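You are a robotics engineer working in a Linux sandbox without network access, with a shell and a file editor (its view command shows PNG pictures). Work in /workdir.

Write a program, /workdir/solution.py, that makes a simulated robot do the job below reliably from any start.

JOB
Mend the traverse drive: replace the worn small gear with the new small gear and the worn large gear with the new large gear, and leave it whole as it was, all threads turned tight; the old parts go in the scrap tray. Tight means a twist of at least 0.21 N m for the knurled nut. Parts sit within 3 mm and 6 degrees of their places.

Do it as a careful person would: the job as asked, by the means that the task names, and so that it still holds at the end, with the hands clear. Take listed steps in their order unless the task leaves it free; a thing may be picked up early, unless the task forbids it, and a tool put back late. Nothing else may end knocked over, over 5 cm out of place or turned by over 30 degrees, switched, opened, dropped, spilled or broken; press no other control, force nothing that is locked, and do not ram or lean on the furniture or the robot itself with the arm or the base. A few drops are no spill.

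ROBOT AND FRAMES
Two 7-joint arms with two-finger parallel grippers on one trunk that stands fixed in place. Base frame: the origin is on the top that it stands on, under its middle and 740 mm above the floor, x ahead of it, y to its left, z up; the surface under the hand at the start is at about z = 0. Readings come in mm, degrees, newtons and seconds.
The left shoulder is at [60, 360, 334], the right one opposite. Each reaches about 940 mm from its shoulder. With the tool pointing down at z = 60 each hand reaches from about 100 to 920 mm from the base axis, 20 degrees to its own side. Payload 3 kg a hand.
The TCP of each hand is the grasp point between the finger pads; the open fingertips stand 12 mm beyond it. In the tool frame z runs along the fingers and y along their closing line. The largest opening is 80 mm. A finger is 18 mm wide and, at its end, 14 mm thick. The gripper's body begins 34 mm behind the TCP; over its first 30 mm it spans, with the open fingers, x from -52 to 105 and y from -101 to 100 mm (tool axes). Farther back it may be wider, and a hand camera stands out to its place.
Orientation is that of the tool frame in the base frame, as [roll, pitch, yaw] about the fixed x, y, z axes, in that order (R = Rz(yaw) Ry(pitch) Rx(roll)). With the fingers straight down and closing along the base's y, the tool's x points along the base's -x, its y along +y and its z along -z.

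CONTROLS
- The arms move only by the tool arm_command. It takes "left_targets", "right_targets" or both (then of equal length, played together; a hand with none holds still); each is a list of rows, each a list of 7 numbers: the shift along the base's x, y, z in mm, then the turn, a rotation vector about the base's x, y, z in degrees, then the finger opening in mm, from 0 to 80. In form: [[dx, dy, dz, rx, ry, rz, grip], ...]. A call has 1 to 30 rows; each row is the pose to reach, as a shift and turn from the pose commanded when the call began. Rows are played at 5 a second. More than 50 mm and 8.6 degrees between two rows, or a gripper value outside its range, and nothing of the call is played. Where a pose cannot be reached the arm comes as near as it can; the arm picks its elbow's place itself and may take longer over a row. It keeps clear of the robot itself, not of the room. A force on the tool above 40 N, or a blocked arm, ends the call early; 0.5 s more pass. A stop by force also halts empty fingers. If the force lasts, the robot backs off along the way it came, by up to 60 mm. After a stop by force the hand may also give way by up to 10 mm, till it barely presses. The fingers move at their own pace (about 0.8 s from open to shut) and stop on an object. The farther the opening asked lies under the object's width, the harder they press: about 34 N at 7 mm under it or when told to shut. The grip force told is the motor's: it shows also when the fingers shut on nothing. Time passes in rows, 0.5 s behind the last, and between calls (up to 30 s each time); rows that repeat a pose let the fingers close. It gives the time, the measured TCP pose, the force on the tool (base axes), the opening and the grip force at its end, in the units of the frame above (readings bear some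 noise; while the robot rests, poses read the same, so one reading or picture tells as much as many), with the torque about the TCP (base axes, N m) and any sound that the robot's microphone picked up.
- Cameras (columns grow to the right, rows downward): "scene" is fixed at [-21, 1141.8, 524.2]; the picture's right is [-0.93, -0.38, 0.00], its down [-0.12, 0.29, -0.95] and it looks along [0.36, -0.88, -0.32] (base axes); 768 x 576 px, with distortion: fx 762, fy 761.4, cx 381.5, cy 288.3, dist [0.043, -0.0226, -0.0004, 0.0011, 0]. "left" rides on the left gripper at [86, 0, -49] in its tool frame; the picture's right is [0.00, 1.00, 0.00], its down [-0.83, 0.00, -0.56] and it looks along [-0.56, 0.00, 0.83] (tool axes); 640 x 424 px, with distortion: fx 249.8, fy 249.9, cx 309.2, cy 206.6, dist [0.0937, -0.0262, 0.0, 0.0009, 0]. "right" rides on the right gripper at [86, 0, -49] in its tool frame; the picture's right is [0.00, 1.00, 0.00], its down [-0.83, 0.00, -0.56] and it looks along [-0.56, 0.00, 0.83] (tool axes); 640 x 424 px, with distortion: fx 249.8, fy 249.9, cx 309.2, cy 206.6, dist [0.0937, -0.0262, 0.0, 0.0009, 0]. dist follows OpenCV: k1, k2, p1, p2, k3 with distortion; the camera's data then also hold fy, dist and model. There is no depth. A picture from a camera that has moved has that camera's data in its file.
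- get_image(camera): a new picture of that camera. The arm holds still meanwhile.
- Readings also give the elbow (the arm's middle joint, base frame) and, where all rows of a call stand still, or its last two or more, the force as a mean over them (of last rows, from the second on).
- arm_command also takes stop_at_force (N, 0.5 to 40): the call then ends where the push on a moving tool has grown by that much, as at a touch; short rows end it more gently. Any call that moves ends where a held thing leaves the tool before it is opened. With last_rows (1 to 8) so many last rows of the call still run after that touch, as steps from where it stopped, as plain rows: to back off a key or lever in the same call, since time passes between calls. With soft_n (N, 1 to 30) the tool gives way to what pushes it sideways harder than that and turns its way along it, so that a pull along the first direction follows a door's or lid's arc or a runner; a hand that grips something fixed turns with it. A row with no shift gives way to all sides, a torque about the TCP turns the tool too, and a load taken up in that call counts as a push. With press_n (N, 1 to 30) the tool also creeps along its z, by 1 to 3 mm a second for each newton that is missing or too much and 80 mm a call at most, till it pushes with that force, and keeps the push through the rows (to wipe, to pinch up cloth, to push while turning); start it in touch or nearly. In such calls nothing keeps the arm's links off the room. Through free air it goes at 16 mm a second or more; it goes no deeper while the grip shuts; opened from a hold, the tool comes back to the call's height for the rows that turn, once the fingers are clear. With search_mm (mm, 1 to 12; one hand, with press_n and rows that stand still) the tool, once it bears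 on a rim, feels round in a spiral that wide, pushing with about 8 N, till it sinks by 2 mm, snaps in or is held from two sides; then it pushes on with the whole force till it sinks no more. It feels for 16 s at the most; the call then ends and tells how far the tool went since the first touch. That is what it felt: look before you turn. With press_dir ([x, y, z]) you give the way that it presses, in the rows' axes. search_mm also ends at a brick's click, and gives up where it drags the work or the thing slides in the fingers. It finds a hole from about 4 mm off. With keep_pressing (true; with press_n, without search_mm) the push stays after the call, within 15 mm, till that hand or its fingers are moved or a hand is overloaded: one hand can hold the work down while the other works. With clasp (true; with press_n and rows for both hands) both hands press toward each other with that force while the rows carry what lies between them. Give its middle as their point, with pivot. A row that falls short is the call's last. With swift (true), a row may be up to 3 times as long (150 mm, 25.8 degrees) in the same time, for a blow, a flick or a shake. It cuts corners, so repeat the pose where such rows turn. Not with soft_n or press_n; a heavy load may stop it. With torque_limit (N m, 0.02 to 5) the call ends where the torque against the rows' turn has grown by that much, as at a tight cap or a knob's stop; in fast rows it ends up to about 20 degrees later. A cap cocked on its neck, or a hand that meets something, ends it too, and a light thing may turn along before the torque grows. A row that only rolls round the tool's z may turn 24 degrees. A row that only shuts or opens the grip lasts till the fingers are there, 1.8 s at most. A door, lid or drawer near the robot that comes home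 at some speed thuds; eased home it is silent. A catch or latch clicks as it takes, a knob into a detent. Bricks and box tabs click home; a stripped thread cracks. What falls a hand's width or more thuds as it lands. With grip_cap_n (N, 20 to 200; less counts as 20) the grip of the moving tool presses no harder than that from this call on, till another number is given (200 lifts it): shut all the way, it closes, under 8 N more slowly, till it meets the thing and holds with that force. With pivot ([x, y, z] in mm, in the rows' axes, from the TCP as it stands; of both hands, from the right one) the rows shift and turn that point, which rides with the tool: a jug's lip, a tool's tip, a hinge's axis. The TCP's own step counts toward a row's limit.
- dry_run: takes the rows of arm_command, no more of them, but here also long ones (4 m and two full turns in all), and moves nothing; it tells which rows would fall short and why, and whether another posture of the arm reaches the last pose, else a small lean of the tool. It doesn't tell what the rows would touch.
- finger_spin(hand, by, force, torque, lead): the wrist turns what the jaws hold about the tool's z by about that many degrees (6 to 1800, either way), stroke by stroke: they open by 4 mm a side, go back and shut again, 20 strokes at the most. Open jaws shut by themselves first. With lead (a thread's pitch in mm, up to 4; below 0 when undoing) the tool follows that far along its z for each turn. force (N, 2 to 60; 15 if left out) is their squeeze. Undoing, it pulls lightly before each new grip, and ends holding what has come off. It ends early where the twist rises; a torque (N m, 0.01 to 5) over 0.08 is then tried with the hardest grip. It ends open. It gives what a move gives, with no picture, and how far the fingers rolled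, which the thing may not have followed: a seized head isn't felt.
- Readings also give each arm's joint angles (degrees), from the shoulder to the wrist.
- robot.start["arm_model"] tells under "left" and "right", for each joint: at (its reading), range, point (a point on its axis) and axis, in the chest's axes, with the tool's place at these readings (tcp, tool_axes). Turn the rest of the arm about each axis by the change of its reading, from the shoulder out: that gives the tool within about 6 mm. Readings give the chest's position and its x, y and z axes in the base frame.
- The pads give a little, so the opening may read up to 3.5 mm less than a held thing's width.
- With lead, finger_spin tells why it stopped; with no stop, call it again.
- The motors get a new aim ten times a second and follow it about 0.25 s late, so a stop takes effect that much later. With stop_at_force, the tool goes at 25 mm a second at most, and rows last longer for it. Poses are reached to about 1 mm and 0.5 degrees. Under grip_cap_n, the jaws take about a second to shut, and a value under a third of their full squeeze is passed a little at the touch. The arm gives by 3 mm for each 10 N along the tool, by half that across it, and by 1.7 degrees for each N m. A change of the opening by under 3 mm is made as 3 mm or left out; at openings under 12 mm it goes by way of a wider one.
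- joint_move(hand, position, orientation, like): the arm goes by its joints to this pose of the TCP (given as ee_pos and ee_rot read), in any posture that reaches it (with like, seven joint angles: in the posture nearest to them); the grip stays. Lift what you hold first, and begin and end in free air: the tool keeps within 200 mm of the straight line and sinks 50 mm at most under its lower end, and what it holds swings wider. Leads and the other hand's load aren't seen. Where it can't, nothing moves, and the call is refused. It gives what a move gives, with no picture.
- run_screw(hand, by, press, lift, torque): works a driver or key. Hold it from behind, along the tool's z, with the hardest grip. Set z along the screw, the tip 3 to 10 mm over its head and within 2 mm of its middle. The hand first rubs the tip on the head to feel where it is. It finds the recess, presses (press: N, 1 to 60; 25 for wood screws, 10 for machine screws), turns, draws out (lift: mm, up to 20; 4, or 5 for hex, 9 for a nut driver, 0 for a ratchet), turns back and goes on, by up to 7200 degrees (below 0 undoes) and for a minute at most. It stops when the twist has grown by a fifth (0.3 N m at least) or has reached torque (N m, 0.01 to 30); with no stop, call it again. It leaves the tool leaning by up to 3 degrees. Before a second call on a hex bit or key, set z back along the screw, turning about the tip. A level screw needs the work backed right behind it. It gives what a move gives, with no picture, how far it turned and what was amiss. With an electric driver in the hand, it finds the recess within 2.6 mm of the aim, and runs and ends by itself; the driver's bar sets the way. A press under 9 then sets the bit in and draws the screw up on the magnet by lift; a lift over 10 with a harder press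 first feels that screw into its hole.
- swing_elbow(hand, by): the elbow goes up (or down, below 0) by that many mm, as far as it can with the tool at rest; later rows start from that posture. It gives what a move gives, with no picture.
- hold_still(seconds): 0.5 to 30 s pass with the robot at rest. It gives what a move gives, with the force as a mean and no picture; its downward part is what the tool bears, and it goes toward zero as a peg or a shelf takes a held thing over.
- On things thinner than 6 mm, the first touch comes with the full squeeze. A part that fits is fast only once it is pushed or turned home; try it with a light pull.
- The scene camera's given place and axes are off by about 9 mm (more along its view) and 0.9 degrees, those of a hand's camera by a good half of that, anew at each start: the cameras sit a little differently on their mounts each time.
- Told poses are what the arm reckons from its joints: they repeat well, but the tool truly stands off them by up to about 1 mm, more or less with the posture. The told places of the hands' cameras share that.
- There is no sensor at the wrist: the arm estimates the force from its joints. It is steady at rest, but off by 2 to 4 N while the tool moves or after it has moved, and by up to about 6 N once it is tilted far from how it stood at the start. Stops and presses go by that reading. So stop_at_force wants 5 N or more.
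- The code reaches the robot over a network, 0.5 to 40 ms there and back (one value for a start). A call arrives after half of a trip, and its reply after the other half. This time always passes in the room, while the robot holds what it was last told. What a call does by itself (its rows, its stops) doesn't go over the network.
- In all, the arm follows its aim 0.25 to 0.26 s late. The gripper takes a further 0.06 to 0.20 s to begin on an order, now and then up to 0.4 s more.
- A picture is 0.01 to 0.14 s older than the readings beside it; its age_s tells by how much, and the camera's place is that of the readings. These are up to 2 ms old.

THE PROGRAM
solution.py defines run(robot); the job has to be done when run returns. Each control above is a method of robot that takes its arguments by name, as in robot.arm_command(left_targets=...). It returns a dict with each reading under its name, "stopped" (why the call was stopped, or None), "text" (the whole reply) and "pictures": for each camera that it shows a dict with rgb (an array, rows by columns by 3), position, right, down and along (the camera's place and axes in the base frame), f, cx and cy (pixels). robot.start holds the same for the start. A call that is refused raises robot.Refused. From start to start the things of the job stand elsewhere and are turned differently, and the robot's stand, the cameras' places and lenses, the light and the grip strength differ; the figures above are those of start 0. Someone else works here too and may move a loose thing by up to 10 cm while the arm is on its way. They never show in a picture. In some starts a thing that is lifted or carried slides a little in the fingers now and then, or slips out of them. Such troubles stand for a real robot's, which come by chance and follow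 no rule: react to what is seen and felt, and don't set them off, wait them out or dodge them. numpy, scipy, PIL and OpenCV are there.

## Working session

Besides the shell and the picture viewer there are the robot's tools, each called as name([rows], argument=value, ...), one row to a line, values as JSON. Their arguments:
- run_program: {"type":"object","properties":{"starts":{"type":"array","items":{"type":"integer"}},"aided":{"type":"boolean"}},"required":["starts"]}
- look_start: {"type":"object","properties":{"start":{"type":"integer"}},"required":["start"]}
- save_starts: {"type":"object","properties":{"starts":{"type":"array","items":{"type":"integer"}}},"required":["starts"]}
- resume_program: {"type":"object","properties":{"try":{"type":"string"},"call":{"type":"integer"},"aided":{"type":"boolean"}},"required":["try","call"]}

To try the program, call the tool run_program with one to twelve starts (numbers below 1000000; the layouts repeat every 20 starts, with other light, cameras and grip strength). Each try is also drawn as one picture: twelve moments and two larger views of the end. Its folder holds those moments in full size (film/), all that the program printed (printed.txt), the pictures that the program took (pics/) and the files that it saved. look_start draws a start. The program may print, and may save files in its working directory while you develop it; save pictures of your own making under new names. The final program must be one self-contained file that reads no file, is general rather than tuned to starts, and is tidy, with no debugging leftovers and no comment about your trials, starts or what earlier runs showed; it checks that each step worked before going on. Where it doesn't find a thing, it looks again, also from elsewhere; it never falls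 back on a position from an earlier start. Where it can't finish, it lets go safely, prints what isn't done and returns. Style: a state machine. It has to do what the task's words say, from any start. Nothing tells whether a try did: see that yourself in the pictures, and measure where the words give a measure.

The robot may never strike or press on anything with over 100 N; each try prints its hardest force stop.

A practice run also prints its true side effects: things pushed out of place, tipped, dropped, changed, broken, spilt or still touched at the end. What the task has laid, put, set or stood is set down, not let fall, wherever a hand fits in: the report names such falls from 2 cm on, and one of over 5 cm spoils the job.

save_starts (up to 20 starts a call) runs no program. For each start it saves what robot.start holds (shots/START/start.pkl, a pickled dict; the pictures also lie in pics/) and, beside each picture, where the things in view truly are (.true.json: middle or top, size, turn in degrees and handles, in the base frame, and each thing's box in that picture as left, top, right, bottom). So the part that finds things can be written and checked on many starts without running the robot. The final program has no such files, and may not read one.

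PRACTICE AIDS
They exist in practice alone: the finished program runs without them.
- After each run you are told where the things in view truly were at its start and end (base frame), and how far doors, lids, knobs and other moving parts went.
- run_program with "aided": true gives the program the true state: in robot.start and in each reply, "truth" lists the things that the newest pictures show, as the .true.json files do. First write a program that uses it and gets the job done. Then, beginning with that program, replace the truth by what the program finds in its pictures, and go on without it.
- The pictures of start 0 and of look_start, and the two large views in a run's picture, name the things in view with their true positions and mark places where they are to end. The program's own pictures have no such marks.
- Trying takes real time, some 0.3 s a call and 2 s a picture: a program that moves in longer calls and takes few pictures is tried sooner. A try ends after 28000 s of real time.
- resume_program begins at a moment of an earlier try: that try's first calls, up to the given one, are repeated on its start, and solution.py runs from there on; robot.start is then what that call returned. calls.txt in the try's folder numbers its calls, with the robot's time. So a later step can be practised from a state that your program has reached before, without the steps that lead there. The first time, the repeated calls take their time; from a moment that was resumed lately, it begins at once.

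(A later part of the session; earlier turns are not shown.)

```bash
cd /workdir && cat src/f_hand.py
```

```text
# ---------------------------------------------------------------- the hands

LOAD_Z = 42.0  # of a held part's underside: it clears the tray and all loose things
CARRY_Z, HIGH_Z = 100.0, 335.0  # of the TCP: a held part clears the drive; the hand clears everything
CAMERA_AT, CAMERA_AXIS = np.array([86.0, 0, -49]), np.array([-0.56, 0, 0.83])
WRIST_MIDDLE = -45.0  # of the last joint's range


class Setback(Exception):
    """A step did not go as it should."""


class OutOfReach(Setback):
    """There is no clear way to where a hand has to go."""


class Hand:
    def __init__(self, robot, side, readings):
        self.robot, self.side, self.readings = robot, side, readings
        self.sign = 1 if side == "left" else -1
        self.shoulder = np.array([60, 360 * self.sign, 0.0])
        self.opening = 80.0
        self.mount = Pose()
        self.drive = None  # the drive's pose as this arm reckons it
        self.part = self.grip = None  # what it holds, and how
        self.grasped = self.hold = None  # that part's pose in the tool's frame: when it was taken, and now

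    def call(self, control, **arguments):
        reply = getattr(self.robot, control)(**arguments)
        self.readings.update({name: value for name, value in reply.items() if name.startswith(("left_", "right_"))})
        return reply

    @property
    def pose(self):
        return tool_pose(self.readings, self.side)

    @property
    def width(self):
        return self.readings[self.side + "_grip_width"]

    @property
    def joints(self):
        return self.readings[self.side + "_joint angles"]

    def look(self):
        picture = self.call("get_image", camera=self.side)["pictures"][self.side]
        return View(picture, self.pose, self.width, self.mount)

    def past_load(self, view):
        """A view without what the hand holds."""
        return view.without([(self.part.kind.shape, view.tool * self.hold)], margin=6) if self.part else view

    # Planning.

    def azimuth(self, point):
        return bearing(point - self.shoulder)

    def heading_for(self, point, wrist):
        """The heading that puts the last joint at about that angle."""
        return 180 + self.azimuth(point) + self.sign * wrist

    def stretch(self, point):
        """How awkward it is to work at a point: 0 is easy, and from about 3 on it may be out of reach."""
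        reach = apart(point, self.shoulder)
        shortfalls = ((390 - reach) / 60, (reach - 680) / 65, (310 - apart(point, (60, -440 * self.sign))) / 25,
                      (190 - apart(point, (0, 0))) / 40)  # own base, full stretch, the other arm's base, the trunk
        return ((reach - 540) / 400) ** 2 + sum(max(shortfall, 0) ** 2 for shortfall in shortfalls)

    def strain(self, tool):
        """How awkward a pose is; 0 is easy."""
        wrist = wrap(self.sign * (heading_of(tool.R) - self.heading_for(tool.p, WRIST_MIDDLE)))
        return self.stretch(tool.p - 150 * tool.axis) + (max(abs(wrist) - 100, 0) / 30) ** 2

    def shape(self, opening=None, hold=None):
        """The room that the hand takes, in the tool's frame."""
        others = [(finger_shape(self.width if opening is None else opening), Pose())]
        return GRIPPER_BODY.joined(others + ([(self.part.kind.shape, hold)] if hold else []))

    def sweep(self, waypoints, step, degrees):
        """Poses through the waypoints, leg by leg, with the wrist turned whichever way stays in its range."""
        legs, start, wrist = [], self.pose, self.joints[6]
        for goal in waypoints:
            twist = wrap(heading_of(goal.R) - heading_of(start.R))
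            wrist += self.sign * (twist - wrap(self.azimuth(goal.p) - self.azimuth(start.p)))
            if abs(wrist - WRIST_MIDDLE) > 180 and abs(twist) > 1:
                unwind = 360 * np.sign(wrist - WRIST_MIDDLE)
                twist, wrist = twist - self.sign * unwind, wrist - unwind
            swing = rotvec_of(yawed(-twist) @ goal.R @ start.R.T)
            count = max(np.linalg.norm(goal.p - start.p) / step, np.hypot(twist, np.linalg.norm(swing)) / degrees)
            if count > 0.01:
                legs.append([Pose(start.p + (goal.p - start.p) * s, yawed(twist * s) @ turn(swing * s) @ start.R)
                             for s in np.linspace(0, 1, int(count) + 2)[1:]])
                start = goal
        return legs

    def rows(self, poses):
        """Poses as the rows of a call; a turn that passes 180 degrees runs on instead of changing its sign."""
        now, rows, rotvec = self.pose, [], np.zeros(3)
        for pose in poses:
            short = rotvec_of(pose.R @ now.R.T)
            long = short * (1 - 360 / max(np.linalg.norm(short), 1e-9))
            rotvec = short if np.linalg.norm(short - rotvec) <= np.linalg.norm(long - rotvec) else long
            rows.append([*(pose.p - now.p), *rotvec, self.opening])
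        return {self.side + "_targets": np.array(rows).tolist()}

    def can_follow(self, waypoints):
        poses = sum(self.sweep(waypoints, 150, 45), [])
        return not poses or "fall short" not in self.call("dry_run", **self.rows(poses[:30]))["text"]

    def routes(self, goal, middle, low):
        """Ways to a pose, the plainest first; with low, only those that keep a load near the table."""
        heights = [LOAD_Z + self.grip.at[2], CARRY_Z] if self.part else [CARRY_Z]
        for z in heights if low and self.part else [*heights, 170, HIGH_Z]:
            start, end = self.pose.at_least(z), goal.at_least(z)
            yield [start, end, goal]
            if z < HIGH_Z:
                yield [start, Pose(start.p, end.R), end, goal]
                yield [start, Pose(end.p, start.R), end, goal]
                yield [start, Pose(middle + z * UP, start.R), Pose(middle + z * UP, end.R), end, goal]

    def take_route(self, routes, bench, then=()):
        """Goes by the first route that is clear and in reach, as the poses in then are. Tells if there was one."""
        shape, obstacles = self.shape(hold=self.hold), bench.obstacles()

        def is_clear(route):
            needed = min(8.0, *(clearance(shape, pose, obstacles) - 0.5 for pose in (self.pose, route[-1])))
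            return all(clearance(shape, pose, obstacles) > needed for leg in self.sweep(route, 15, 6) for pose in leg)

        for route in itertools.islice(filter(is_clear, routes), 5):
            if self.can_follow([*route, *then]):
                self.go(*route)
                return True
        return False

    def travel(self, goal, bench, then=(), low=False):
        return self.take_route(self.routes(goal, bench.drive.p, low), bench, then)

    def outward(self, point):
        """The level way from the arm's base to a point."""
        return yawed(self.azimuth(point))[:, 0]

    def easier_way(self):
        """The level way in which the arm gets less stretched or cramped."""
        wrist = self.pose.p - 150 * self.pose.axis
        return min((yawed(angle)[:, 0] for angle in range(0, 360, 15)), key=lambda way: self.stretch(wrist + 50 * way))

    def back_off(self, bench):
        """Lifts the hand clear: straight up if the arm can, else by way of an easier place."""
        now, top, easy = self.pose, self.pose.at_least(CARRY_Z), self.easier_way()
        ways = (-now.axis, easy, easy + np.cross(UP, easy), easy - np.cross(UP, easy))
        if self.can_follow([top, top.shifted(20 * UP)]):
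            self.go(top, step=6.0)
        elif not self.take_route(([now.shifted(50 * way), top.shifted(70 * way)] for way in ways), bench):
            self.raise_elbow()

    def make_room(self, bench):
        """Gets the arm out of a posture from which few ways lead on."""
        if self.readings[self.side + "_elbow"][2] < 480:
            self.raise_elbow()
        if not self.can_follow([self.pose.at_least(CARRY_Z)]):
            self.back_off(bench)

    def go_to_gate(self, bench):
        """Goes to the gate by a plain route, else up and over everything, else by the joints."""
        self.make_room(bench)
        now, gate, easy = self.pose, self.gate(), self.easier_way()
        over = [[now.at_least(CARRY_Z), now.at_least(HIGH_Z).shifted(by * easy), gate] for by in (0, 60, 120, 200)]
        if not (now.p[2] < 280 and self.travel(gate, bench) or self.take_route(over, bench)):
            if now.p[2] < HIGH_Z - 5:
                self.go(*over[0][:2])
            self.go_by_joints(gate)

    # Moving.

    def play(self, poses, **options):
        """Plays poses as rows. Gives the reason if the arm stopped."""
        for first in range(0, len(poses), 30):
            batch = poses[first:first + 30]
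            stopped = self.call("arm_command", **self.rows(batch), **options)["stopped"]
            if self.part and not self.grips(self.grip):
                raise Setback(f"the {self.part.name} slipped out of the fingers")
            if stopped:
                return stopped
            if "press_n" not in options and np.linalg.norm(self.pose.p - batch[-1].p) > 9:
                raise Setback(f"the {self.side} arm fell short")
        return None

    def go(self, *waypoints, step=35.0):
        stopped = self.play([pose for leg in self.sweep(waypoints, step, 7.5) for pose in leg + leg[-1:]])
        if stopped:
            raise Setback(f"the {self.side} arm was stopped: {stopped}")

    def settle(self, goal):
        """Comes to a nearby pose as exactly as the arm can."""
        for _ in range(3):
            if not self.pose.is_near(goal, 0.3, 0.25):
                self.go(goal, step=12.0)

    def feel_to(self, goal, force):
        """Goes slowly to a pose, or till the tool touches. Gives the way that is left, along the move."""
        way = goal.p - self.pose.p
        way /= max(np.linalg.norm(way), 1e-9)
        left = float((goal.p - self.pose.p) @ way)
        for _ in range(4):
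            touched = self.play(sum(self.sweep([goal], 1.7 if self.part else 2.5, 4.0), []), stop_at_force=force)
            before, left = left, float((goal.p - self.pose.p) @ way)
            if not touched or before - left < 2.5 or left < 2.5:
                break
        return left

    def rise(self, by, way=UP):
        self.go(self.pose.shifted(by * way), step=6.0)

    def twist(self, angles, **options):
        """Turns the held part about the vertical through its middle, to one angle after the other."""
        now, axis = self.pose, Pose((self.pose * self.hold).p)
        self.play([axis * Pose(R=yawed(angle)) * axis.inv() * now for angle in angles], **options)

    def raise_elbow(self):
        if self.joints[3] > 60:  # an arm that is nearly straight has no room to swing it
            self.call("swing_elbow", hand=self.side, by=200)

    def go_by_joints(self, goal):
        """Goes to a pose high above the bench, and ends with the elbow up."""
        wrist = self.sign * wrap(heading_of(goal.R) - self.heading_for(goal.p, 0))
        self.call("joint_move", hand=self.side, position=goal.p.tolist(),
                  orientation=Rotation.from_matrix(goal.R).as_euler("xyz", degrees=True).tolist(),
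                  like=[-self.sign * self.azimuth(goal.p), -30, 0, 147, 0, 62, wrist])

    def park(self):
        """Goes from the gate to rest, and there takes the elbow back up if it has come round."""
        rest = Pose([230, 700 * self.sign, HIGH_Z], pointing_down(180 + 20 * self.sign))
        self.go(rest)
        self.raise_elbow()
        if abs(self.joints[2]) > 60:
            self.go_by_joints(rest)

    def set_fingers(self, opening):
        self.opening = float(np.clip(opening, 0, 80))
        if abs(self.opening - self.width) > 1.5:
            self.call("arm_command", **self.rows([self.pose]))

    def grips(self, grip):
        return grip.width - grip.slack < self.width < grip.width + 3

    def take(self, part, pose, grip):
        """Shuts the fingers on a part that lies at a pose."""
        self.set_fingers(grip.width - grip.slack - 2.5)
        self.call("arm_command", **self.rows([self.pose] * 2))
        if not self.grips(grip):
            raise Setback(f"the fingers missed the {part.name}")
        hold = self.pose.inv() * pose
        self.grasped = self.hold = hold.shifted([0, -hold(grip.at)[1], 0])
        self.part, self.grip, part.place = part, grip, Place.HELD

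    def let_go(self, place):
        """Opens the fingers on the held part, which is then in that place."""
        self.part.place, self.part.pose, opening = place, self.pose * self.hold, self.grip.opening
        self.part = self.grip = self.grasped = self.hold = None
        self.set_fingers(opening)
        self.call("arm_command", **self.rows([self.pose]))

    @property
    def holds_rim(self):
        return self.grip is self.part.kind.rim

    def check_hold(self):
        """Measures how the held part sits in the fingers, in which it may have slid or swung. Gives the view."""
        view, kind = self.look(), self.part.kind
        if self.holds_rim:
            return view
        shape, near, down = kind.held_shape or kind.shape, [view.from_tool()], -view.tool.R[2]
        slid = [self.grasped.shifted(by * down) for by in (0, 3, 6, 9)]
        hold, support = best_fit(shape, slid, near, (0.8, 0.5, 3, 0, 1.5, 0), slide=3)
        if support < 0.5:
            swung = [Pose(R=turn([0, swing, 0])) * seed for swing in (-30, -15, 15, 30) for seed in slid[::2]]
            other, its_support = best_fit(shape, swung, near, (2, 0.5, 3, 0, 8, 0), slide=9)
            if its_support > max(0.55, support + 0.15):
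                hold, support = other, its_support
        if support > 0.35:
            self.hold = hold
        return view

    def tool_for(self, target, heading, tilt=None):
        """The tool's pose that puts the held part at a pose.

        A round part's own turn follows from the heading. Given a tilt of the tool, it comes to lean on its edge there.
        """
        if not self.part.kind.is_round:
            return target * self.hold.inv()
        axes = pointing_down(heading, tilt or 0)
        if tilt is None:
            axes = leaning_to(axes @ self.hold.axis).T @ axes
            return Pose(target.p - axes @ self.hold.p, axes)
        points = self.hold(self.part.kind.shape.skin(10.0)) @ axes.T
        return Pose(target.p - [*points.mean(0)[:2], points[:, 2].min()], axes)

    def gate(self):
        return Pose([410, 400 * self.sign, HIGH_Z], pointing_down(180))


def clearance(shape, tool, obstacles):
    """How far a hand at a pose is from the table and the obstacles, up to 20 mm."""
    near = obstacles[np.sum((obstacles - tool(np.array([25.0, 0, -120]))) ** 2, 1) < 260 ** 2]
    gap = shape.distance(tool.inv()(near)).min() if len(near) else 20.0
    return float(min(gap, tool(shape.skin(200.0))[:, 2].min() + 1.0, 20.0))


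def finger_depth(tilt):
    """How far the fingers' corners reach below the TCP."""
    return 12 * np.cos(np.radians(tilt)) + 9 * abs(np.sin(np.radians(tilt)))


def grasp_pose(kind, pose, heading, tilt=0, offset=(0, 0, 0)):
    """The tool's pose on a part; a tilted hand grips higher, so that the fingers' corners stay as high."""
    axes = (leaning_to(pose.axis) if kind.is_round else pose.R) @ pointing_down(heading, tilt)
    return Pose(pose(kind.grip.at) + max(finger_depth(tilt) - 12, 0) * pose.axis + axes @ offset, axes)


def rim_pose(kind, pose, heading, tilt):
    """The tool's pose round a part that has tipped over, with the fingers off what it lies on."""
    tool, points = Pose(pose(kind.rim.at), pointing_down(heading, tilt)), pose(kind.shape.skin(10.0))
    across = tool.inv()(points)[:, 1]
    tool = tool.shifted((across.min() + across.max()) / 2 * tool.R[:, 1])
    return tool.at_least(max(points[:, 2].min(), 0) + finger_depth(tilt) + 1.5)
```

```bash
cd /workdir && sed -n 1,330p src/g_job.py
```

```text
# ---------------------------------------------------------------- the job

HOVER = 45.0  # from which a hand comes down on a part
TIGHT_TORQUE = 0.3  # N m
MOST_SETBACKS = 14  # for one step
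TIPPED = 35.0  # the lean from which a part has to be turned up
RIM_TILTS = range(-30, 61, 5)  # of a hand near the table
GRASPS = ([(tilt, (0, 0, 0)) for tilt in (0, 15, -15, 30, -30, 42, 52)]  # each with the tool's offset in its own frame
          + [(tilt, (aside, 0, -6)) for tilt in (0, 15, -15) for aside in (0, 6, -6)])
GOALS = {Place.LOOSE: "taken off", Place.SCRAPPED: "in the scrap tray", Place.MOUNTED: "fitted"}

STATIONS = (  # for the overviews: x, y on the hand's own side, tilt; a later round looks from elsewhere
    {"left": ((380, 330, 30), (380, 60, 30), (430, 130, 0)), "right": ((380, 240, 30), (430, 180, 0))},
    {"left": ((470, 420, 30), (330, 120, 38), (480, 0, 15)), "right": ((470, 340, 25), (330, 60, 38))})


class State(Enum):
    SURVEY = auto()
    CALIBRATE = auto()
    CHOOSE = auto()
    UNSCREW = auto()
    PULL_OFF = auto()
    FIND = auto()
    SIZE_UP = auto()
    TURN_UP = auto()
    PICK_UP = auto()
    PUT_ASIDE = auto()
    SCRAP = auto()
    SEAT = auto()
    START_NUT = auto()
    CHECK_SEAT = auto()
    TIGHTEN = auto()
    INSPECT = auto()
    RECOVER = auto()
    GIVE_UP = auto()
    DONE = auto()


class Mender:
    """The state machine. Each state is the method of its name, which gives the next state."""

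    def __init__(self, robot):
        self.robot, self.bench = robot, Bench()
        readings = dict(robot.hold_still(seconds=0.5))
        self.hands = [Hand(robot, side, readings) for side in ("left", "right")]
        self.hand = None  # the one at work; the other rests
        bench = self.bench
        self.steps = ([(part, Place.LOOSE) for part in (*bench.nuts, bench.bridge)]
                      + [(part, Place.SCRAPPED) for part in bench.worn]
                      + [(part, Place.MOUNTED) for part in (*bench.new, bench.bridge, *bench.nuts[::-1])])
        self.setbacks = self.surveys = self.inspections = 0
        self.overviews = []  # each with the hand that took it
        self.grasp = None  # the hand and the heading with which the part was last approached
        self.tried = []  # for this step's setbacks: the hand, and the heading if it did not get hold of the part

    @property
    def part(self):
        return self.steps[0][0]

    def run(self):
        state = State.SURVEY
        while state is not State.DONE:
            try:
                state = self.enter(state if self.setbacks <= MOST_SETBACKS else State.GIVE_UP)
            except OutOfReach as trouble:
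                state = self.set_back(trouble, State.PUT_ASIDE if self.hand and self.hand.part else State.RECOVER)
            except (Setback, self.robot.Refused) as trouble:
                state = self.set_back(trouble, State.RECOVER)

    def enter(self, state):
        return getattr(self, state.name.lower())()

    def set_back(self, why, state):
        """Notes what holds the step up, and gives the state that deals with it."""
        print(f"Held up: {why}.")
        self.setbacks += 1
        if self.grasp:
            hand, heading = self.grasp
            self.tried.append((hand, [] if hand.part else [heading]))
        self.grasp = None
        return state

    # Shared moves.

    def use(self, hand):
        """Brings a hand to work, after the other has gone to rest."""
        if hand is not self.hand:
            self.withdraw()
            self.hand = hand
            hand.go(hand.gate())
        return hand

    def withdraw(self):
        if self.hand:
            self.hand.go_to_gate(self.bench)
            self.hand.park()
            self.hand = None

    def reach(self, options, what, opening=None):
        """Goes to the best option that is in reach, and gives its key. An option is (cost, hand, poses, key).

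        The hand goes to the first of the poses; the others have to be in reach from there.
        """
        options = sorted(options, key=lambda option: option[0] + 0.7 * (option[1] is not self.hand))
        for hand in dict.fromkeys(option[1] for option in options):
            self.use(hand)
            if opening:
                hand.set_fingers(opening)
            hand.make_room(self.bench)
            for spare in (8, 0):  # how much lower and nearer its own base the arm could still go
                failed = []
                for _, owner, poses, key in options:
                    end = poses[-1].shifted(-spare * (hand.outward(poses[-1].p) + UP))
                    if owner is hand and len(failed) < 20 and not any(end.is_near(pose, 30, 20) for pose in failed):
                        if hand.travel(poses[0], self.bench, then=[*poses[1:], end], low=spare > 0):
                            return key
                        failed.append(end)
        raise OutOfReach(f"no hand reaches {what}")

    def roomy(self, options, opening, but=None, loaded=False):
        """The easiest of the options whose poses are clear, with the cost of a tight fit added."""
        obstacles, kept = self.bench.obstacles(but), []
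        for hand in self.hands:
            shape, own = hand.shape(opening, hand.hold if loaded else None), []
            for cost, owner, poses, key in sorted(options, key=lambda option: option[0]):
                if owner is hand and len(own) < 200:
                    gap = clearance(shape, poses[-1], obstacles)
                    way = (Pose(end.p + share * (start.p - end.p), start.R)
                           for start, end in zip(poses, poses[1:]) for share in (1, 0.25, 0.5, 0.75))
                    if gap > 0.5 and all(clearance(shape, pose, obstacles) > 0.5 for pose in way):
                        own.append((cost + 3 / gap, hand, poses, key))
            kept += own
        return kept

    def errand(self, hand):
        """How awkward it is for a hand to bring the part where it is to end."""
        ends = self.bench.tray_spots() if self.part in self.bench.worn else [hand.drive * self.part.seat]
        return min((hand.stretch(end.p) for end in ends), default=0.0)

    def handicaps(self):
        """For each hand, how much worse than the other it is placed for that."""
        errands = {hand: self.errand(hand) for hand in self.hands}
        return {hand: min(errand - min(errands.values()), 4) for hand, errand in errands.items()}

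    def blame(self, hand, heading):
        """The cost of trying again what has been tried."""
        return sum(0.5 * (used is hand) + sum(3 for before in failed if abs(wrap(2 * (heading - before))) < 40)
                   for used, failed in self.tried)

    def look_at(self, point, distance, best_tilt=10, unlike=()):
        """Gives a clear view of a point, from another side than the views in unlike."""
        obstacles, options = cKDTree(self.bench.obstacles()), []
        for heading, tilt in itertools.product(range(0, 360, 30), (-10, 10, 30, 50)):
            axes = pointing_down(heading, tilt)
            tool, line = Pose(point - axes @ (CAMERA_AT + distance * CAMERA_AXIS), axes), axes @ CAMERA_AXIS
            blocked = obstacles.query(point - np.outer(np.arange(30, 130, 8), line))[0].min() < 8
            alike = sum(max(line @ view.camera.axis - 0.75, 0) for view in unlike)
            cost = abs(tilt - best_tilt) / 40 + 1.5 * blocked + 12 * alike
            for hand in self.hands:
                twist = abs(wrap(heading - heading_of(hand.pose.R)))
                options.append((cost + hand.strain(tool) + twist / 300, hand, [tool], None))
        self.reach(self.roomy(options, 60), "a place to look from", opening=60)
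        return self.hand.look()

    def seat_in(self, view):
        """The pose of the part's seat, with the drive's place checked in a view from close by."""
        hand = self.hand
        drive, support = fit(self.bench.assembly(), hand.drive, [hand.past_load(view)], (0.4, 0.4, 0, 0, 0, 0.15))
        return (drive if support > 0.4 and apart(drive.p, hand.drive.p) < 2.5 else hand.drive) * self.part.seat

    def height_over(self, seat, view, guesses):
        """How far above its seat a view shows the part on its shaft or studs, or None."""
        shape = self.part.kind.shape
        pose, support = best_fit(shape, [seat.shifted(z * UP) for z in guesses], [view], (0.3, 0.3, 4, 0, 0, 0), 4.5)
        return pose.p[2] - seat.p[2] if support > 0.42 and coloured_share(shape, pose, view) > 0.5 else None

    def go_astray(self, near, why):
        self.part.place, self.part.pose = Place.ASTRAY, near
        raise Setback(f"the {self.part.name} {why}")

    def over_part(self, options, grip):
        """Brings an open hand over the part by the best option. Gives its key, which begins with the heading."""
        options = self.roomy(options, grip.opening, but=self.part)
        key = self.reach(options, f"the {self.part.name}", grip.opening)
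        self.grasp = self.hand, key[0]
        return key

    def over_seat(self, hands, headings):
        """Brings an open hand over the part on the drive. Gives the heading."""
        part, options = self.part, []
        for hand in hands:
            errand = self.errand(hand)
            for heading in headings:
                tool = grasp_pose(part.kind, hand.drive * part.seat, heading)
                cost = hand.strain(tool) + errand + self.blame(hand, heading)
                options.append((cost, hand, [tool.shifted(HOVER * UP), tool], (heading,)))
        return self.over_part(options, part.kind.grip)[0]

    def come_down(self, grasp, way=UP):
        hand = self.hand
        hand.settle(grasp.shifted(way * ((hand.pose.p - grasp.p) @ way)))
        if hand.feel_to(grasp, 8) > 2.5:
            raise Setback(f"the fingers met something on the way down to the {self.part.name}")

    def over_nut(self, wound):
        """Brings the open hand over the nut on its stud, with the wrist wound that far from its middle.

        Gives the tool's pose on the nut, and how far the nut stands above its seat.
        """
        hand = min(self.hands, key=self.errand)
        middle = hand.heading_for((hand.drive * self.part.seat).p, WRIST_MIDDLE)
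        heading = self.over_seat([hand], [middle + wound + more for more in (0, -25, 25)])
        view = hand.look()
        seat = self.seat_in(view)
        height = self.height_over(seat, view, (0, 4, 8))
        if height is None:
            self.go_astray(seat, "is not on its stud")
        return grasp_pose(NUT, seat.shifted(max(height, 0) * UP), heading), height

    def spin(self, grasp, **arguments):
        """Comes down round the nut and spins it. Gives why that stopped."""
        hand = self.hand
        self.come_down(grasp)
        self.part.place = Place.STARTED
        stopped = hand.call("finger_spin", hand=hand.side, **arguments)["stopped"] or ""
        hand.opening = min(hand.width, 80.0)
        return stopped

    def set_down(self, spots, place, is_free):
        """Puts the held part down at the best of the spots, each given with its cost.

        is_free(spot, view) checks the spot from close by.
        """
        hand, part, kind, grip = self.hand, self.part, self.part.kind, self.hand.grip
        hand.check_hold()
        tilts = RIM_TILTS if hand.holds_rim else (None, 15) if place is Place.SCRAPPED else (None,)
        hover, beyond, allowed = (55, 0, 50) if hand.holds_rim else (35, 4, 11)  # a part may swing in a rim grip
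        options = []
        for (cost, spot), heading, tilt in itertools.product(spots, kind.headings[::2], tilts):
            tool = hand.tool_for(spot, heading, tilt)
            twist, lean = abs(wrap(heading_of(tool.R) - heading_of(hand.pose.R))), (tool * hand.hold).tilt
            options.append((cost + hand.strain(tool) + twist / 200 + lean / 6, hand,
                            [tool.shifted(hover * UP), tool], (spot, heading, tilt)))
        spot, heading, tilt = self.reach(self.roomy(options, grip.opening, loaded=True), f"a place for the {part.name}")
        if not is_free(spot, hand.past_load(hand.check_hold())):
            raise Setback(f"the place for the {part.name} is not as it was")
        tool = hand.tool_for(spot, heading, tilt)
        hand.settle(tool.at_height(hand.pose.p[2]))
        if hand.feel_to(tool.shifted(-beyond * UP), 6) > allowed:
            self.bench.taken_spots.append(spot(footprint(kind)))
            raise Setback(f"the {part.name} met something on the way down")
        hand.let_go(Place.ASTRAY if hand.holds_rim else place)
        part.pose = Pose([*part.pose.p[:2], spot.p[2]], spot.R)
        hand.rise(HOVER)
        if part.place is place and coloured_share(kind.shape, part.pose, hand.look()) < 0.5:
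            self.go_astray(part.pose, "is not where it was put")

    def carry_cost(self, spot):
        return self.hand.stretch(spot.p) / 2 + apart(spot.p, self.hand.pose.p) / 200

    def parking_spots(self):
        """Free spots for the held part, each with its cost; best are those where it is easy to take again."""
        bench, kind, handicaps = self.bench, self.part.kind, self.handicaps()
        shape = self.hand.shape(kind.grip.opening)
        obstacles = np.vstack([bench.obstacles(), *((bench.drive * part.seat)(part.kind.shape.skin(8.0))
                                                    for part in bench.parts)])

        def cost(spot):
            for_both = min(max(hand.stretch(spot.p) for hand in self.hands), 3)
            return self.carry_cost(spot) + apart(spot.p, bench.drive.p) / 200 + for_both / 3

        def is_handy(tool):
            return (any(hand.strain(tool) + handicaps[hand] < 2 for hand in self.hands)
                    and all(clearance(shape, tool.shifted(z * UP), obstacles) > 2.5 for z in (0, HOVER)))

        spacing, count = (50, 20) if self.hand.holds_rim else (0, 100)
        spots, handy = [], 0
        for spot in sorted(bench.free_spots(kind), key=cost):
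            if handy < count and len(spots) < 3 * count and all(apart(spot.p, kept.p) >= spacing for _, kept in spots):
                good = any(is_handy(grasp_pose(kind, spot, heading)) for heading in kind.headings)
                spots.append((cost(spot) + 3 * (not good), spot))
                handy += good
        return spots

    def over_with_load(self, headings, turn_by=0):
        """Brings the held part just over the tips that it goes onto. Gives its seat and the tool's pose there."""
        hand, part = self.hand, self.part
        above = part.tip + 10 - part.seat.p[2]
        options = []
        for heading in headings:
            poses = [hand.tool_for((hand.drive * part.seat).shifted(z * UP), heading + twist)
                     for z, twist in ((above, 0), (above / 2, turn_by / 2), (0, turn_by))]
            options.append((hand.strain(poses[0]), hand, poses, heading))
        heading = self.reach(self.roomy(options, hand.grip.opening), f"the seat of the {part.name}")
        seat = self.seat_in(hand.check_hold())
        home = hand.tool_for(seat, heading)
        hand.settle(home.shifted(above * UP))
        return seat, home

    # The states.

    def survey(self):
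        """Looks the bench over from above."""
        if not self.surveys:
            for hand in self.hands:
                hand.go(hand.pose.at_least(HIGH_Z))
            for self.hand in sorted(self.hands, key=lambda hand: -hand.sign * hand.pose.p[1]):
                self.withdraw()
        stations, self.surveys = STATIONS[self.surveys % len(STATIONS)], self.surveys + 1
        overviews = []
        for hand in sorted(self.hands, key=lambda hand: hand is not self.hand):
            self.use(hand)
            if hand.pose.p[2] < 280:
                hand.go_to_gate(self.bench)
            for x, y, tilt in stations[hand.side]:
                hand.opening = 80.0
                hand.go(Pose([x, y * hand.sign, 305], pointing_down(180, tilt)))
                overviews.append((hand, hand.look()))
        self.overviews, self.bench.overviews = overviews, [view for _, view in overviews]
        self.bench.read_overviews(drive_too=not any(hand.drive for hand in self.hands))
        if not (self.bench.drive and self.bench.tray):
            raise Setback("the drive or the tray is not in sight")
        return State.CHOOSE

    def calibrate(self):
        """Finds from views round the drive how a hand's camera sits, and where that arm has the drive."""
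        bench = self.bench
        hand = self.use(min((hand for hand in self.hands if not hand.drive), key=lambda hand: hand is not self.hand))
        views = []
        for wrist, along, z in ((55, 55, 135), (55, -55, 135), (-35, 0, 170), (-125, 0, 150)):
```

```bash
cd /workdir && sed -n 331,640p src/g_job.py; cat dev/hooks.py dev/lib.py
```

```text
            axes = pointing_down(hand.heading_for(bench.drive.p, wrist), 10)
            if hand.travel(Pose(bench.drive([0, along, z + 5 * self.setbacks]) - 12 * axes[:, 0], axes), bench):
                views.append(hand.look())
        if len(views) < 3:
            return self.set_back(f"the {hand.side} hand cannot look round the drive", State.SURVEY)
        mount, drive, quality = calibrate(bench.assembly(), bench.drive, views)
        if quality < 0.5:
            return self.set_back(f"the {hand.side} camera's views of the drive do not agree", State.SURVEY)
        hand.mount, hand.drive, bench.drive = mount, drive, drive
        for owner, view in self.overviews:
            view.place_camera(owner.mount)
        if all(hand.drive for hand in self.hands):
            bench.read_overviews()
            for gear in bench.new:
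                gear.pose = next(iter(bench.spot(gear, bench.overviews, 0.8)), None)
        return State.CHOOSE

    def choose(self):
        """Picks the state that brings the present step on."""
        if not (self.bench.drive and self.bench.tray):
            return State.PUT_ASIDE if self.hand and self.hand.part else State.SURVEY
        if not all(hand.drive for hand in self.hands):
            return State.CALIBRATE
        while self.steps and self.part.place is self.steps[0][1]:
            self.steps.pop(0)
            self.setbacks, self.grasp, self.tried, self.bench.decoys = 0, None, [], []
        if not self.steps:
            return State.INSPECT
        part, goal = self.steps[0]
        if part.place is Place.ASTRAY and part.pose and apart(part.pose.p, (self.bench.drive * part.seat).p) < 60:
            return State.CHECK_SEAT
        if part.place in (Place.LOOSE, Place.ASTRAY):
            return State.FIND
        if part.place is Place.HELD:
            if self.hand.holds_rim and goal is Place.MOUNTED:
                return State.PUT_ASIDE
            fitting = State.START_NUT if part.kind is NUT else State.SEAT
            return {Place.LOOSE: State.PUT_ASIDE, Place.SCRAPPED: State.SCRAP, Place.MOUNTED: fitting}[goal]
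        if goal is Place.MOUNTED:
            return State.TIGHTEN
        return State.UNSCREW if part.kind is NUT else State.PULL_OFF

    def unscrew(self):
        for _ in range(7):
            grasp, _ = self.over_nut(-90)
            if "come off" in self.spin(grasp, by=-1800, force=30, torque=1.0, lead=-THREAD_PITCH):
                self.hand.take(self.part, Pose(self.hand.pose(NUT.grip.at)), NUT.grip)
                self.hand.rise(25)
                return State.CHOOSE
        raise Setback(f"the {self.part.name} does not come off")

    def pull_off(self):
        part = self.part
        heading = self.over_seat(self.hands, part.kind.headings)
        hand = self.hand
        seat = self.seat_in(hand.look())
        self.come_down(grasp_pose(part.kind, seat, heading))
        hand.take(part, seat, part.kind.grip)
        hand.rise(part.tip + 12 - seat.p[2])
        return State.CHOOSE

    def find(self):
        """Looks for a loose part where it was last seen, or else where the overviews seem to show it."""
        part, bench = self.part, self.bench
        for guess in [part.pose] if part.pose else bench.spot(part, bench.overviews, 0.6)[:3]:
            views = []
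            for distance in (180, 330, 180):
                point = guess(part.kind.grip.at) - 10 * UP
                views.append(self.look_at(point, distance, unlike=views))
                seen = bench.spot(part, views[-1:], 0.7)
                if seen:
                    guess = part.pose = seen[0]
                    bench.review(views[-1], but=part)
                    if part.may_be_tipped:
                        return State.SIZE_UP
                    if distance == 180 and apart(guess(part.kind.grip.at), point) < 60:
                        return State.PICK_UP
        part.place, part.pose, bench.decoys = Place.ASTRAY, None, []
        return self.set_back(f"the {part.name} is not in sight", State.SURVEY)

    def size_up(self):
        """Sees from three sides how a round part lies that has fallen; a view in which it is hidden is left out."""
        part, bench, kind = self.part, self.bench, self.part.kind
        pose, looks, views = part.pose, [], []
        while len(views) < 3 and len(looks) - len(views) < 3:
            middle = pose(kind.rim.at)
            looks.append(bench.uncluttered(self.look_at(middle, 160, unlike=looks), part))
            fitted, score = fit_outline(kind, views + looks[-1:], middle)
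            if score > 0.68:
                pose, views = fitted, views + looks[-1:]
        if len(views) < 2:
            bench.decoys.append(part.pose)
            part.pose = None
            return self.set_back(f"the {part.name} is not where it seemed to be", State.SURVEY)
        part.pose = pose
        if part in bench.worn and bench.in_tray(pose(kind.rim.at)):
            part.place = Place.SCRAPPED
            return State.CHOOSE
        if pose.tilt > TIPPED:
            return State.TURN_UP
        part.pose, _ = best_fit(kind.shape, [Pose(pose.p), pose], views, (3, 3, 3, 6, 6, 0), slide=4.5)
        return State.PICK_UP

    def turn_up(self):
        """Takes a part that has tipped over by its rim, such that the hand can turn it as far upright as may be."""
        part, kind, pose = self.part, self.part.kind, self.part.pose
        options = []
        for hand, heading, tilt in itertools.product(self.hands, bearing(pose.axis) + np.arange(0, 360, 15), RIM_TILTS):
            tool = rim_pose(kind, pose, heading, tilt)
            axis = pose.axis @ tool.R
            lean_left = min(Pose(R=pointing_down(0, end) @ tool.R.T @ pose.R).tilt for end in RIM_TILTS[::2])
            askew = 6 * abs(axis[1]) + 8 * abs(axis[1]) * np.hypot(axis[0], axis[2])  # rim, else faces, else corners
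            cost = hand.strain(tool) + self.blame(hand, heading) + askew + lean_left / 10 + abs(tilt) / 100
            options.append((cost, hand, [tool.shifted(HOVER * UP), tool], (heading, tilt)))
        heading, tilt = self.over_part(options, kind.rim)
        if Outline(self.hand.look(), kind, pose(kind.rim.at)).score(pose) < 0.45:
            raise Setback(f"the {part.name} is no longer where it was")
        self.come_down(rim_pose(kind, pose, heading, tilt))
        self.hand.take(part, pose, kind.rim)
        self.hand.rise(30)
        return self.set_back(f"the {part.name} has tipped over", State.CHOOSE)

    def pick_up(self):
        """Takes a loose part from above; where there is no room for that, aslant or with the fingertips."""
        part, kind = self.part, self.part.kind
        handicaps, options = self.handicaps(), []
        for hand, heading, (tilt, offset) in itertools.product(self.hands, kind.headings, GRASPS):
            tool = grasp_pose(kind, part.pose, heading, tilt, offset)
            awkward = 3 + abs(tilt) / 12 + np.linalg.norm(offset) / 2 if tilt or any(offset) else handicaps[hand]
            options.append((hand.strain(tool) + self.blame(hand, heading) + awkward, hand,
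                            [tool.shifted(HOVER * part.pose.axis), tool], (heading, tilt, offset)))
        heading, tilt, offset = self.over_part(options, kind.grip)
        hand, flat = self.hand, part.pose.tilt < 5
        seed, lean = (Pose(part.pose.p, yawed(part.pose.yaw)), 0) if flat else (part.pose, 3)
        spread = (3, 3, 1.5, lean, lean, 0 if kind.is_round else 2)
        pose, support = fit(kind.shape, seed, [hand.look()], spread, slide=9)
        if support < 0.55:
            raise Setback(f"the {part.name} is no longer where it was")
        if flat and abs(pose.p[2]) < 3:
            pose = pose.at_height(0.0)
        part.pose = pose
        self.come_down(grasp_pose(kind, pose, heading, tilt, offset), pose.axis)
        hand.take(part, pose, kind.grip)
        hand.rise(max(30, STUD_TOP + 10 - pose.p[2]) if self.bench.over_drive(pose.p) else 30, pose.axis)
        hand.check_hold()
        if (tilt or any(offset)) and part not in self.bench.worn:
            self.bench.taken_spots.append(pose(footprint(kind)))
            return self.set_back(f"the {part.name} is held awkwardly and has to be taken anew", State.PUT_ASIDE)
        return State.CHOOSE

    def put_aside(self):
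        def is_free(spot, view):
            points = spot(footprint(self.part.kind))
            pixels = view.project(points)
            bare = view.sample(view.mask("table"), pixels)[view.shows(pixels)]
            if len(bare) > 4 and bare.mean() < 0.85:
                self.bench.taken_spots.append(points)
                return False
            return True

        self.set_down(self.parking_spots(), Place.LOOSE, is_free)
        return State.CHOOSE

    def scrap(self):
        def is_free(_, view):
            tray, support = fit(TRAY, self.bench.tray, [view], (8, 8, 0, 0, 0, 4), slide=12)
            moved = apart(tray.p, self.bench.tray.p) > 8
            self.bench.tray = tray if support > 0.25 else None
            return self.bench.tray and not moved

        def crowding(spot):
            return sum(max(75 - apart(spot.p, other.pose.p), 0) / 20 for other in self.bench.lying())

        spots = [(self.carry_cost(spot) + crowding(spot), spot) for spot in self.bench.tray_spots()]
        self.set_down(spots, Place.SCRAPPED, is_free)
        return State.CHOOSE

    def seat(self):
        """Slides a gear onto its shaft, or the bridge onto the studs."""
        hand, kind = self.hand, self.part.kind
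        _, home = self.over_with_load(range(0, 360, 15) if kind.is_round else (0,))
        for allowed, way in ((2, 1), (2, -1), (2, -1), (5, 1), (5, 1), (5, -1)):
            gap = hand.feel_to(hand.pose.at_height(home.p[2] - 2), 8) - 2
            if gap < allowed:
                hand.let_go(Place.ASTRAY)
                hand.rise(HOVER + 10)
                return State.CHECK_SEAT
            if kind.is_round and gap < 15:  # it stands on its neighbour's teeth
                hand.twist(way * np.array([0, 0, 3, 6, 9, 9, 9]), press_n=4)
            else:
                hand.play([hand.pose] * 2, press_n=10, search_mm=4)
        raise Setback(f"the {self.part.name} does not go home")

    def start_nut(self):
        """Sets a nut on its stud and gives it half a turn under a light push."""
        hand = self.hand
        middle = hand.heading_for((hand.drive * self.part.seat).p, WRIST_MIDDLE)
        seat, home = self.over_with_load([middle + 90 + more for more in (0, -20, 20)], turn_by=-180)

        def on_thread():
            hand.check_hold()
            return (hand.pose * hand.hold).p[2] - seat.p[2] < THREAD_LENGTH + 2.5

        hand.feel_to(home.shifted(4 * UP), 6)
        if not on_thread():
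            hand.play([hand.pose] * 2, press_n=8, search_mm=3)
        if not on_thread():
            raise Setback(f"the {self.part.name} does not find its stud")
        hand.twist(np.arange(-7.5, -181, -7.5), press_n=5)
        hand.let_go(Place.STARTED)
        hand.rise(HOVER)
        return State.CHOOSE

    def check_seat(self):
        """Sees whether the part that a hand has just left, or lost, sits on the drive."""
        part, views, height = self.part, [], None
        top = (self.bench.drive * part.seat)(part.kind.grip.at)
        while height is None and len(views) < 2:
            overhead = self.hand and not views and apart(self.hand.pose.p, top) < 20
            views.append(self.hand.look() if overhead else self.look_at(top, 150, unlike=views))
            seat = self.seat_in(views[-1])
            height = self.height_over(seat, views[-1], (0, 4, 8, 12))
        if height is None:
            return self.set_back(f"the {part.name} is not on its seat", State.FIND)
        part.pose = seat.shifted(height * UP)
        if part.kind is not NUT and height > 2:
            return self.set_back(f"the {part.name} is not home", State.PICK_UP if part.kind.is_round else State.FIND)
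        part.place = Place.STARTED if part.kind is NUT else Place.MOUNTED
        return State.CHOOSE

    def tighten(self):
        """Spins the nut down till it stands the torque and is seen to be home."""
        stopped = ""
        for _ in range(7):
            grasp, height = self.over_nut(90)
            if "twist" in stopped and height < 1.5:
                self.part.place = Place.MOUNTED
                return State.CHOOSE
            stopped = self.spin(grasp, by=1080, force=20, torque=TIGHT_TORQUE, lead=THREAD_PITCH)
        raise Setback(f"the {self.part.name} does not get tight")

    def inspect(self):
        """Makes sure that the worn gears still lie in the tray and, from well above, that both nuts are on."""
        bench = self.bench
        self.inspections += 1
        if self.inspections > 3:
            print("Not confirmed: the worn gears in the tray and the nuts on the drive.")
            return State.GIVE_UP
        between = 0.65 * bench.drive.p + 0.35 * bench.tray.p
        for parts, point, distance in ((bench.worn, bench.tray.p, 220), (bench.nuts, between, 400)):
            view = self.look_at(point, distance, best_tilt=30)
            for part in parts:
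                pose = bench.whereabouts(part)
                if coloured_share(part.kind.shape, pose, view) < 0.4:
                    self.steps.append((part, part.place))
                    part.place, part.pose = Place.ASTRAY, pose
        if self.steps:
            return State.CHOOSE
        print("The drive is mended.")
        return State.DONE

    def recover(self):
        """Takes stock of what the hand holds, and backs it off."""
        hand = self.hand
        if hand:
            hand.call("hold_still", seconds=1.0)
            if hand.part and not hand.grips(hand.grip):
                hand.let_go(Place.ASTRAY)
                self.part.pose = Pose([*self.part.pose.p[:2], 0])
            if not hand.part and hand.readings[hand.side + "_gripper_force"] > 5:
                hand.set_fingers(hand.width + 16)
            if hand.pose.p[2] < 280:
                hand.back_off(self.bench)
            if not hand.part and abs(hand.joints[2]) > 60:  # the elbow has come round
                self.withdraw()
        return State.CHOOSE

    def give_up(self):
        """Puts down what is held, clears the hands away and tells what is left."""
        for move in (self.recover, self.put_aside, self.unload, self.withdraw):
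            if self.hand and (self.hand.part or move in (self.recover, self.withdraw)):
                with contextlib.suppress(Setback, self.robot.Refused):
                    move()
        for part, goal in self.steps:
            print(f"Not done: the {part.name} is not {GOALS[goal]}.")
        return State.DONE

    def unload(self):
        """Sets the held part on whatever is under it."""
        hand = self.hand
        hand.feel_to(hand.pose.at_height(10.0), 6)
        hand.let_go(Place.ASTRAY)
        hand.rise(HOVER)


def run(robot):
    Mender(robot).run()


# ---- dev hooks
import pickle as _pk, time as _time, traceback as _tb
_LOG=open('log.txt','w'); _N={'v':0,'c':0,'t':0.0,'truth':{}}
def _P(p): return None if p is None else f"({p.p[0]:.1f},{p.p[1]:.1f},{p.p[2]:.1f} h{heading_of(p.R) if p.R[2,2]<0 else p.yaw:.1f} t{min(p.tilt,180-p.tilt):.1f})"
def _log(*a): print(f"[{_N['t']:.0f} c{_N['c']}]",*a,file=_LOG,flush=True)
_print=print
def print(*a,**k):
    if 'file' in k: return _print(*a,**k)
    _log('PRINT',*a)
    _print(*a)
_call=Hand.call
def _c(self,control,**k):
    r=_call(self,control,**k); _N['c']+=1; _N['t']=r.get('time_s',_N['t']); _N['last']=r
    for t in r.get('truth') or []:
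        if 'centre' in t: _N['truth'][t['name']]=t
    ex=[l for l in r['text'].split('\n') if not l.startswith(('time_s','left_','right_','chest','left joints','right joints'))]
    s=self.side
    if control=='dry_run':
        if 'fall short' in r['text']: _log('  dry short',r['text'][:160].replace('\n',' | '))
    elif control!='get_image':
        o={a:b for a,b in k.items() if not a.endswith('targets') and a!='hand'}
        _log('  ',control[:6],s[0],len(k.get(s+'_targets',[])),o or '',_P(self.pose),'F',r.get(s+'_wrist_force'),'w',self.width,'q',[int(v) for v in self.readings[s+'_joint angles']],*ex)
    return r
Hand.call=_c
_look=Hand.look
def _l(self):
    v=_look(self); r=_N['last']; _N['v']+=1; v.no=_N['v']
    rec={k:x for k,x in self.readings.items() if k!='pictures'}; rec.update(pic=r['pictures'][self.side],hand=self.side,truth=r.get('truth'),mount=(self.mount.p,self.mount.R),state=_N.get('state'),hold=self.hold and (self.hold.p,self.hold.R),part=self.part and self.part.name)
    _pk.dump(rec,open(f"v{_N['v']:03d}.pkl",'wb')); _log('  view',_N['v']); return v
Hand.look=_l
_enter=Mender.enter
def _e(self,state):
    _N['state']=state.name
    if state.name!='CHOOSE': _log('STATE',state.name,self.steps[0][0].name if self.steps else '')
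    try: n=_enter(self,state)
    except (Setback,self.robot.Refused): raise
    except Exception: _log(_tb.format_exc()); raise
    if state.name in('SURVEY','CALIBRATE'):
        b=self.bench; _log('  bench',*map(_P,(b.drive,b.tray,b.board,b.leaflet,b.new[0].pose,b.new[1].pose)),[(h.mount.p.round(1).tolist(),_P(h.drive)) for h in self.hands])
    if state.name in('FIND','PUT_ASIDE','SCRAP','SIZE_UP') and self.steps: _log('  part',_P(self.part.pose))
    return n
Mender.enter=_e
_fit=fit
_best=best_fit
def best_fit(shape,seeds,views,spread,slide):
    _N['quiet']=1; r=_best(shape,seeds,views,spread,slide); _N['quiet']=0; pose=seeds[0]
    _log('  best v%s'%getattr(views[0],'no',''),_P(pose),'d',(r[0].p-pose.p).round(2).tolist(),'r',rotvec_of(r[0].R@pose.R.T).round(1).tolist(),'s %.2f'%r[1])
    return r
def fit(shape,pose,views,spread,**k):
    r=_fit(shape,pose,views,spread,**k)
    if spread[0]<10 and not _N.get('quiet'): _log('  fit v%s'%getattr(views[0],'no',''),len(shape.edges),_P(pose),'->',_P(r[0]),'d',(r[0].p-pose.p).round(2).tolist(),'r',rotvec_of(r[0].R@pose.R.T).round(1).tolist(),'s %.2f'%r[1])
    return r
_cal=calibrate
def calibrate(*a):
    r=_cal(*a); _log('  calib q %.2f'%r[2]); return r
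_sight=sightings
def sightings(kind,view):
    r=_sight(kind,view); _log('  sight v%s'%getattr(view,'no',''),[(_P(p),round(float(s),2)) for p,s in r[:3]]); return r
_fo=fit_outline
def fit_outline(kind,views,point):
    r=_fo(kind,views,point)
    if r[1]>0.55 or len(views)>1: _log('  outline',[getattr(v,'no','') for v in views],_P(r[0]),'tilt %.0f dir %.0f s %.2f'%(r[0].tilt,bearing(r[0].axis),r[1]))
    return r
import sys,pickle,glob,time
for _f in sorted(glob.glob('/workdir/src/*.py')): exec(compile(open(_f).read(),_f,'exec'))
sys.path.insert(0,'/workdir/dev'); from mont import mont
def load(f,mount=None):
    v=pickle.load(open(f,'rb')); h=v['hand']
    if mount is None: mount=Pose(*v['mount']) if 'mount' in v else Pose()
    V=View(v['pic'],tool_pose(v,h),v[h+'_grip_width'],mount); V.raw=v['pic']['rgb']; V.hand=h; V.truth=v.get('truth'); V.rec=v; return V
def draw(V,items,sc=2,mask=False):
    im=cv2.resize(V.raw[...,::-1].copy(),None,fx=sc,fy=sc,interpolation=cv2.INTER_CUBIC)
    for shape,pose in items:
        P=Trace(V,shape,pose).pixels if shape.edges else V.project(pose(np.vstack([p.points for p in shape.patches])))
        for p in P: cv2.circle(im,tuple(np.round((p+.5)*sc-.5).astype(int)),1,(0,255,0),-1)
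    if mask:
        cs,_=cv2.findContours(cv2.resize(V.hidden,None,fx=sc,fy=sc),cv2.RETR_LIST,cv2.CHAIN_APPROX_SIMPLE); cv2.drawContours(im,cs,-1,(255,0,255),1)
    return im
def P(p): return None if p is None else f"({p.p[0]:.1f},{p.p[1]:.1f},{p.p[2]:.1f} y{p.yaw:.1f} t{p.tilt:.1f})"
```

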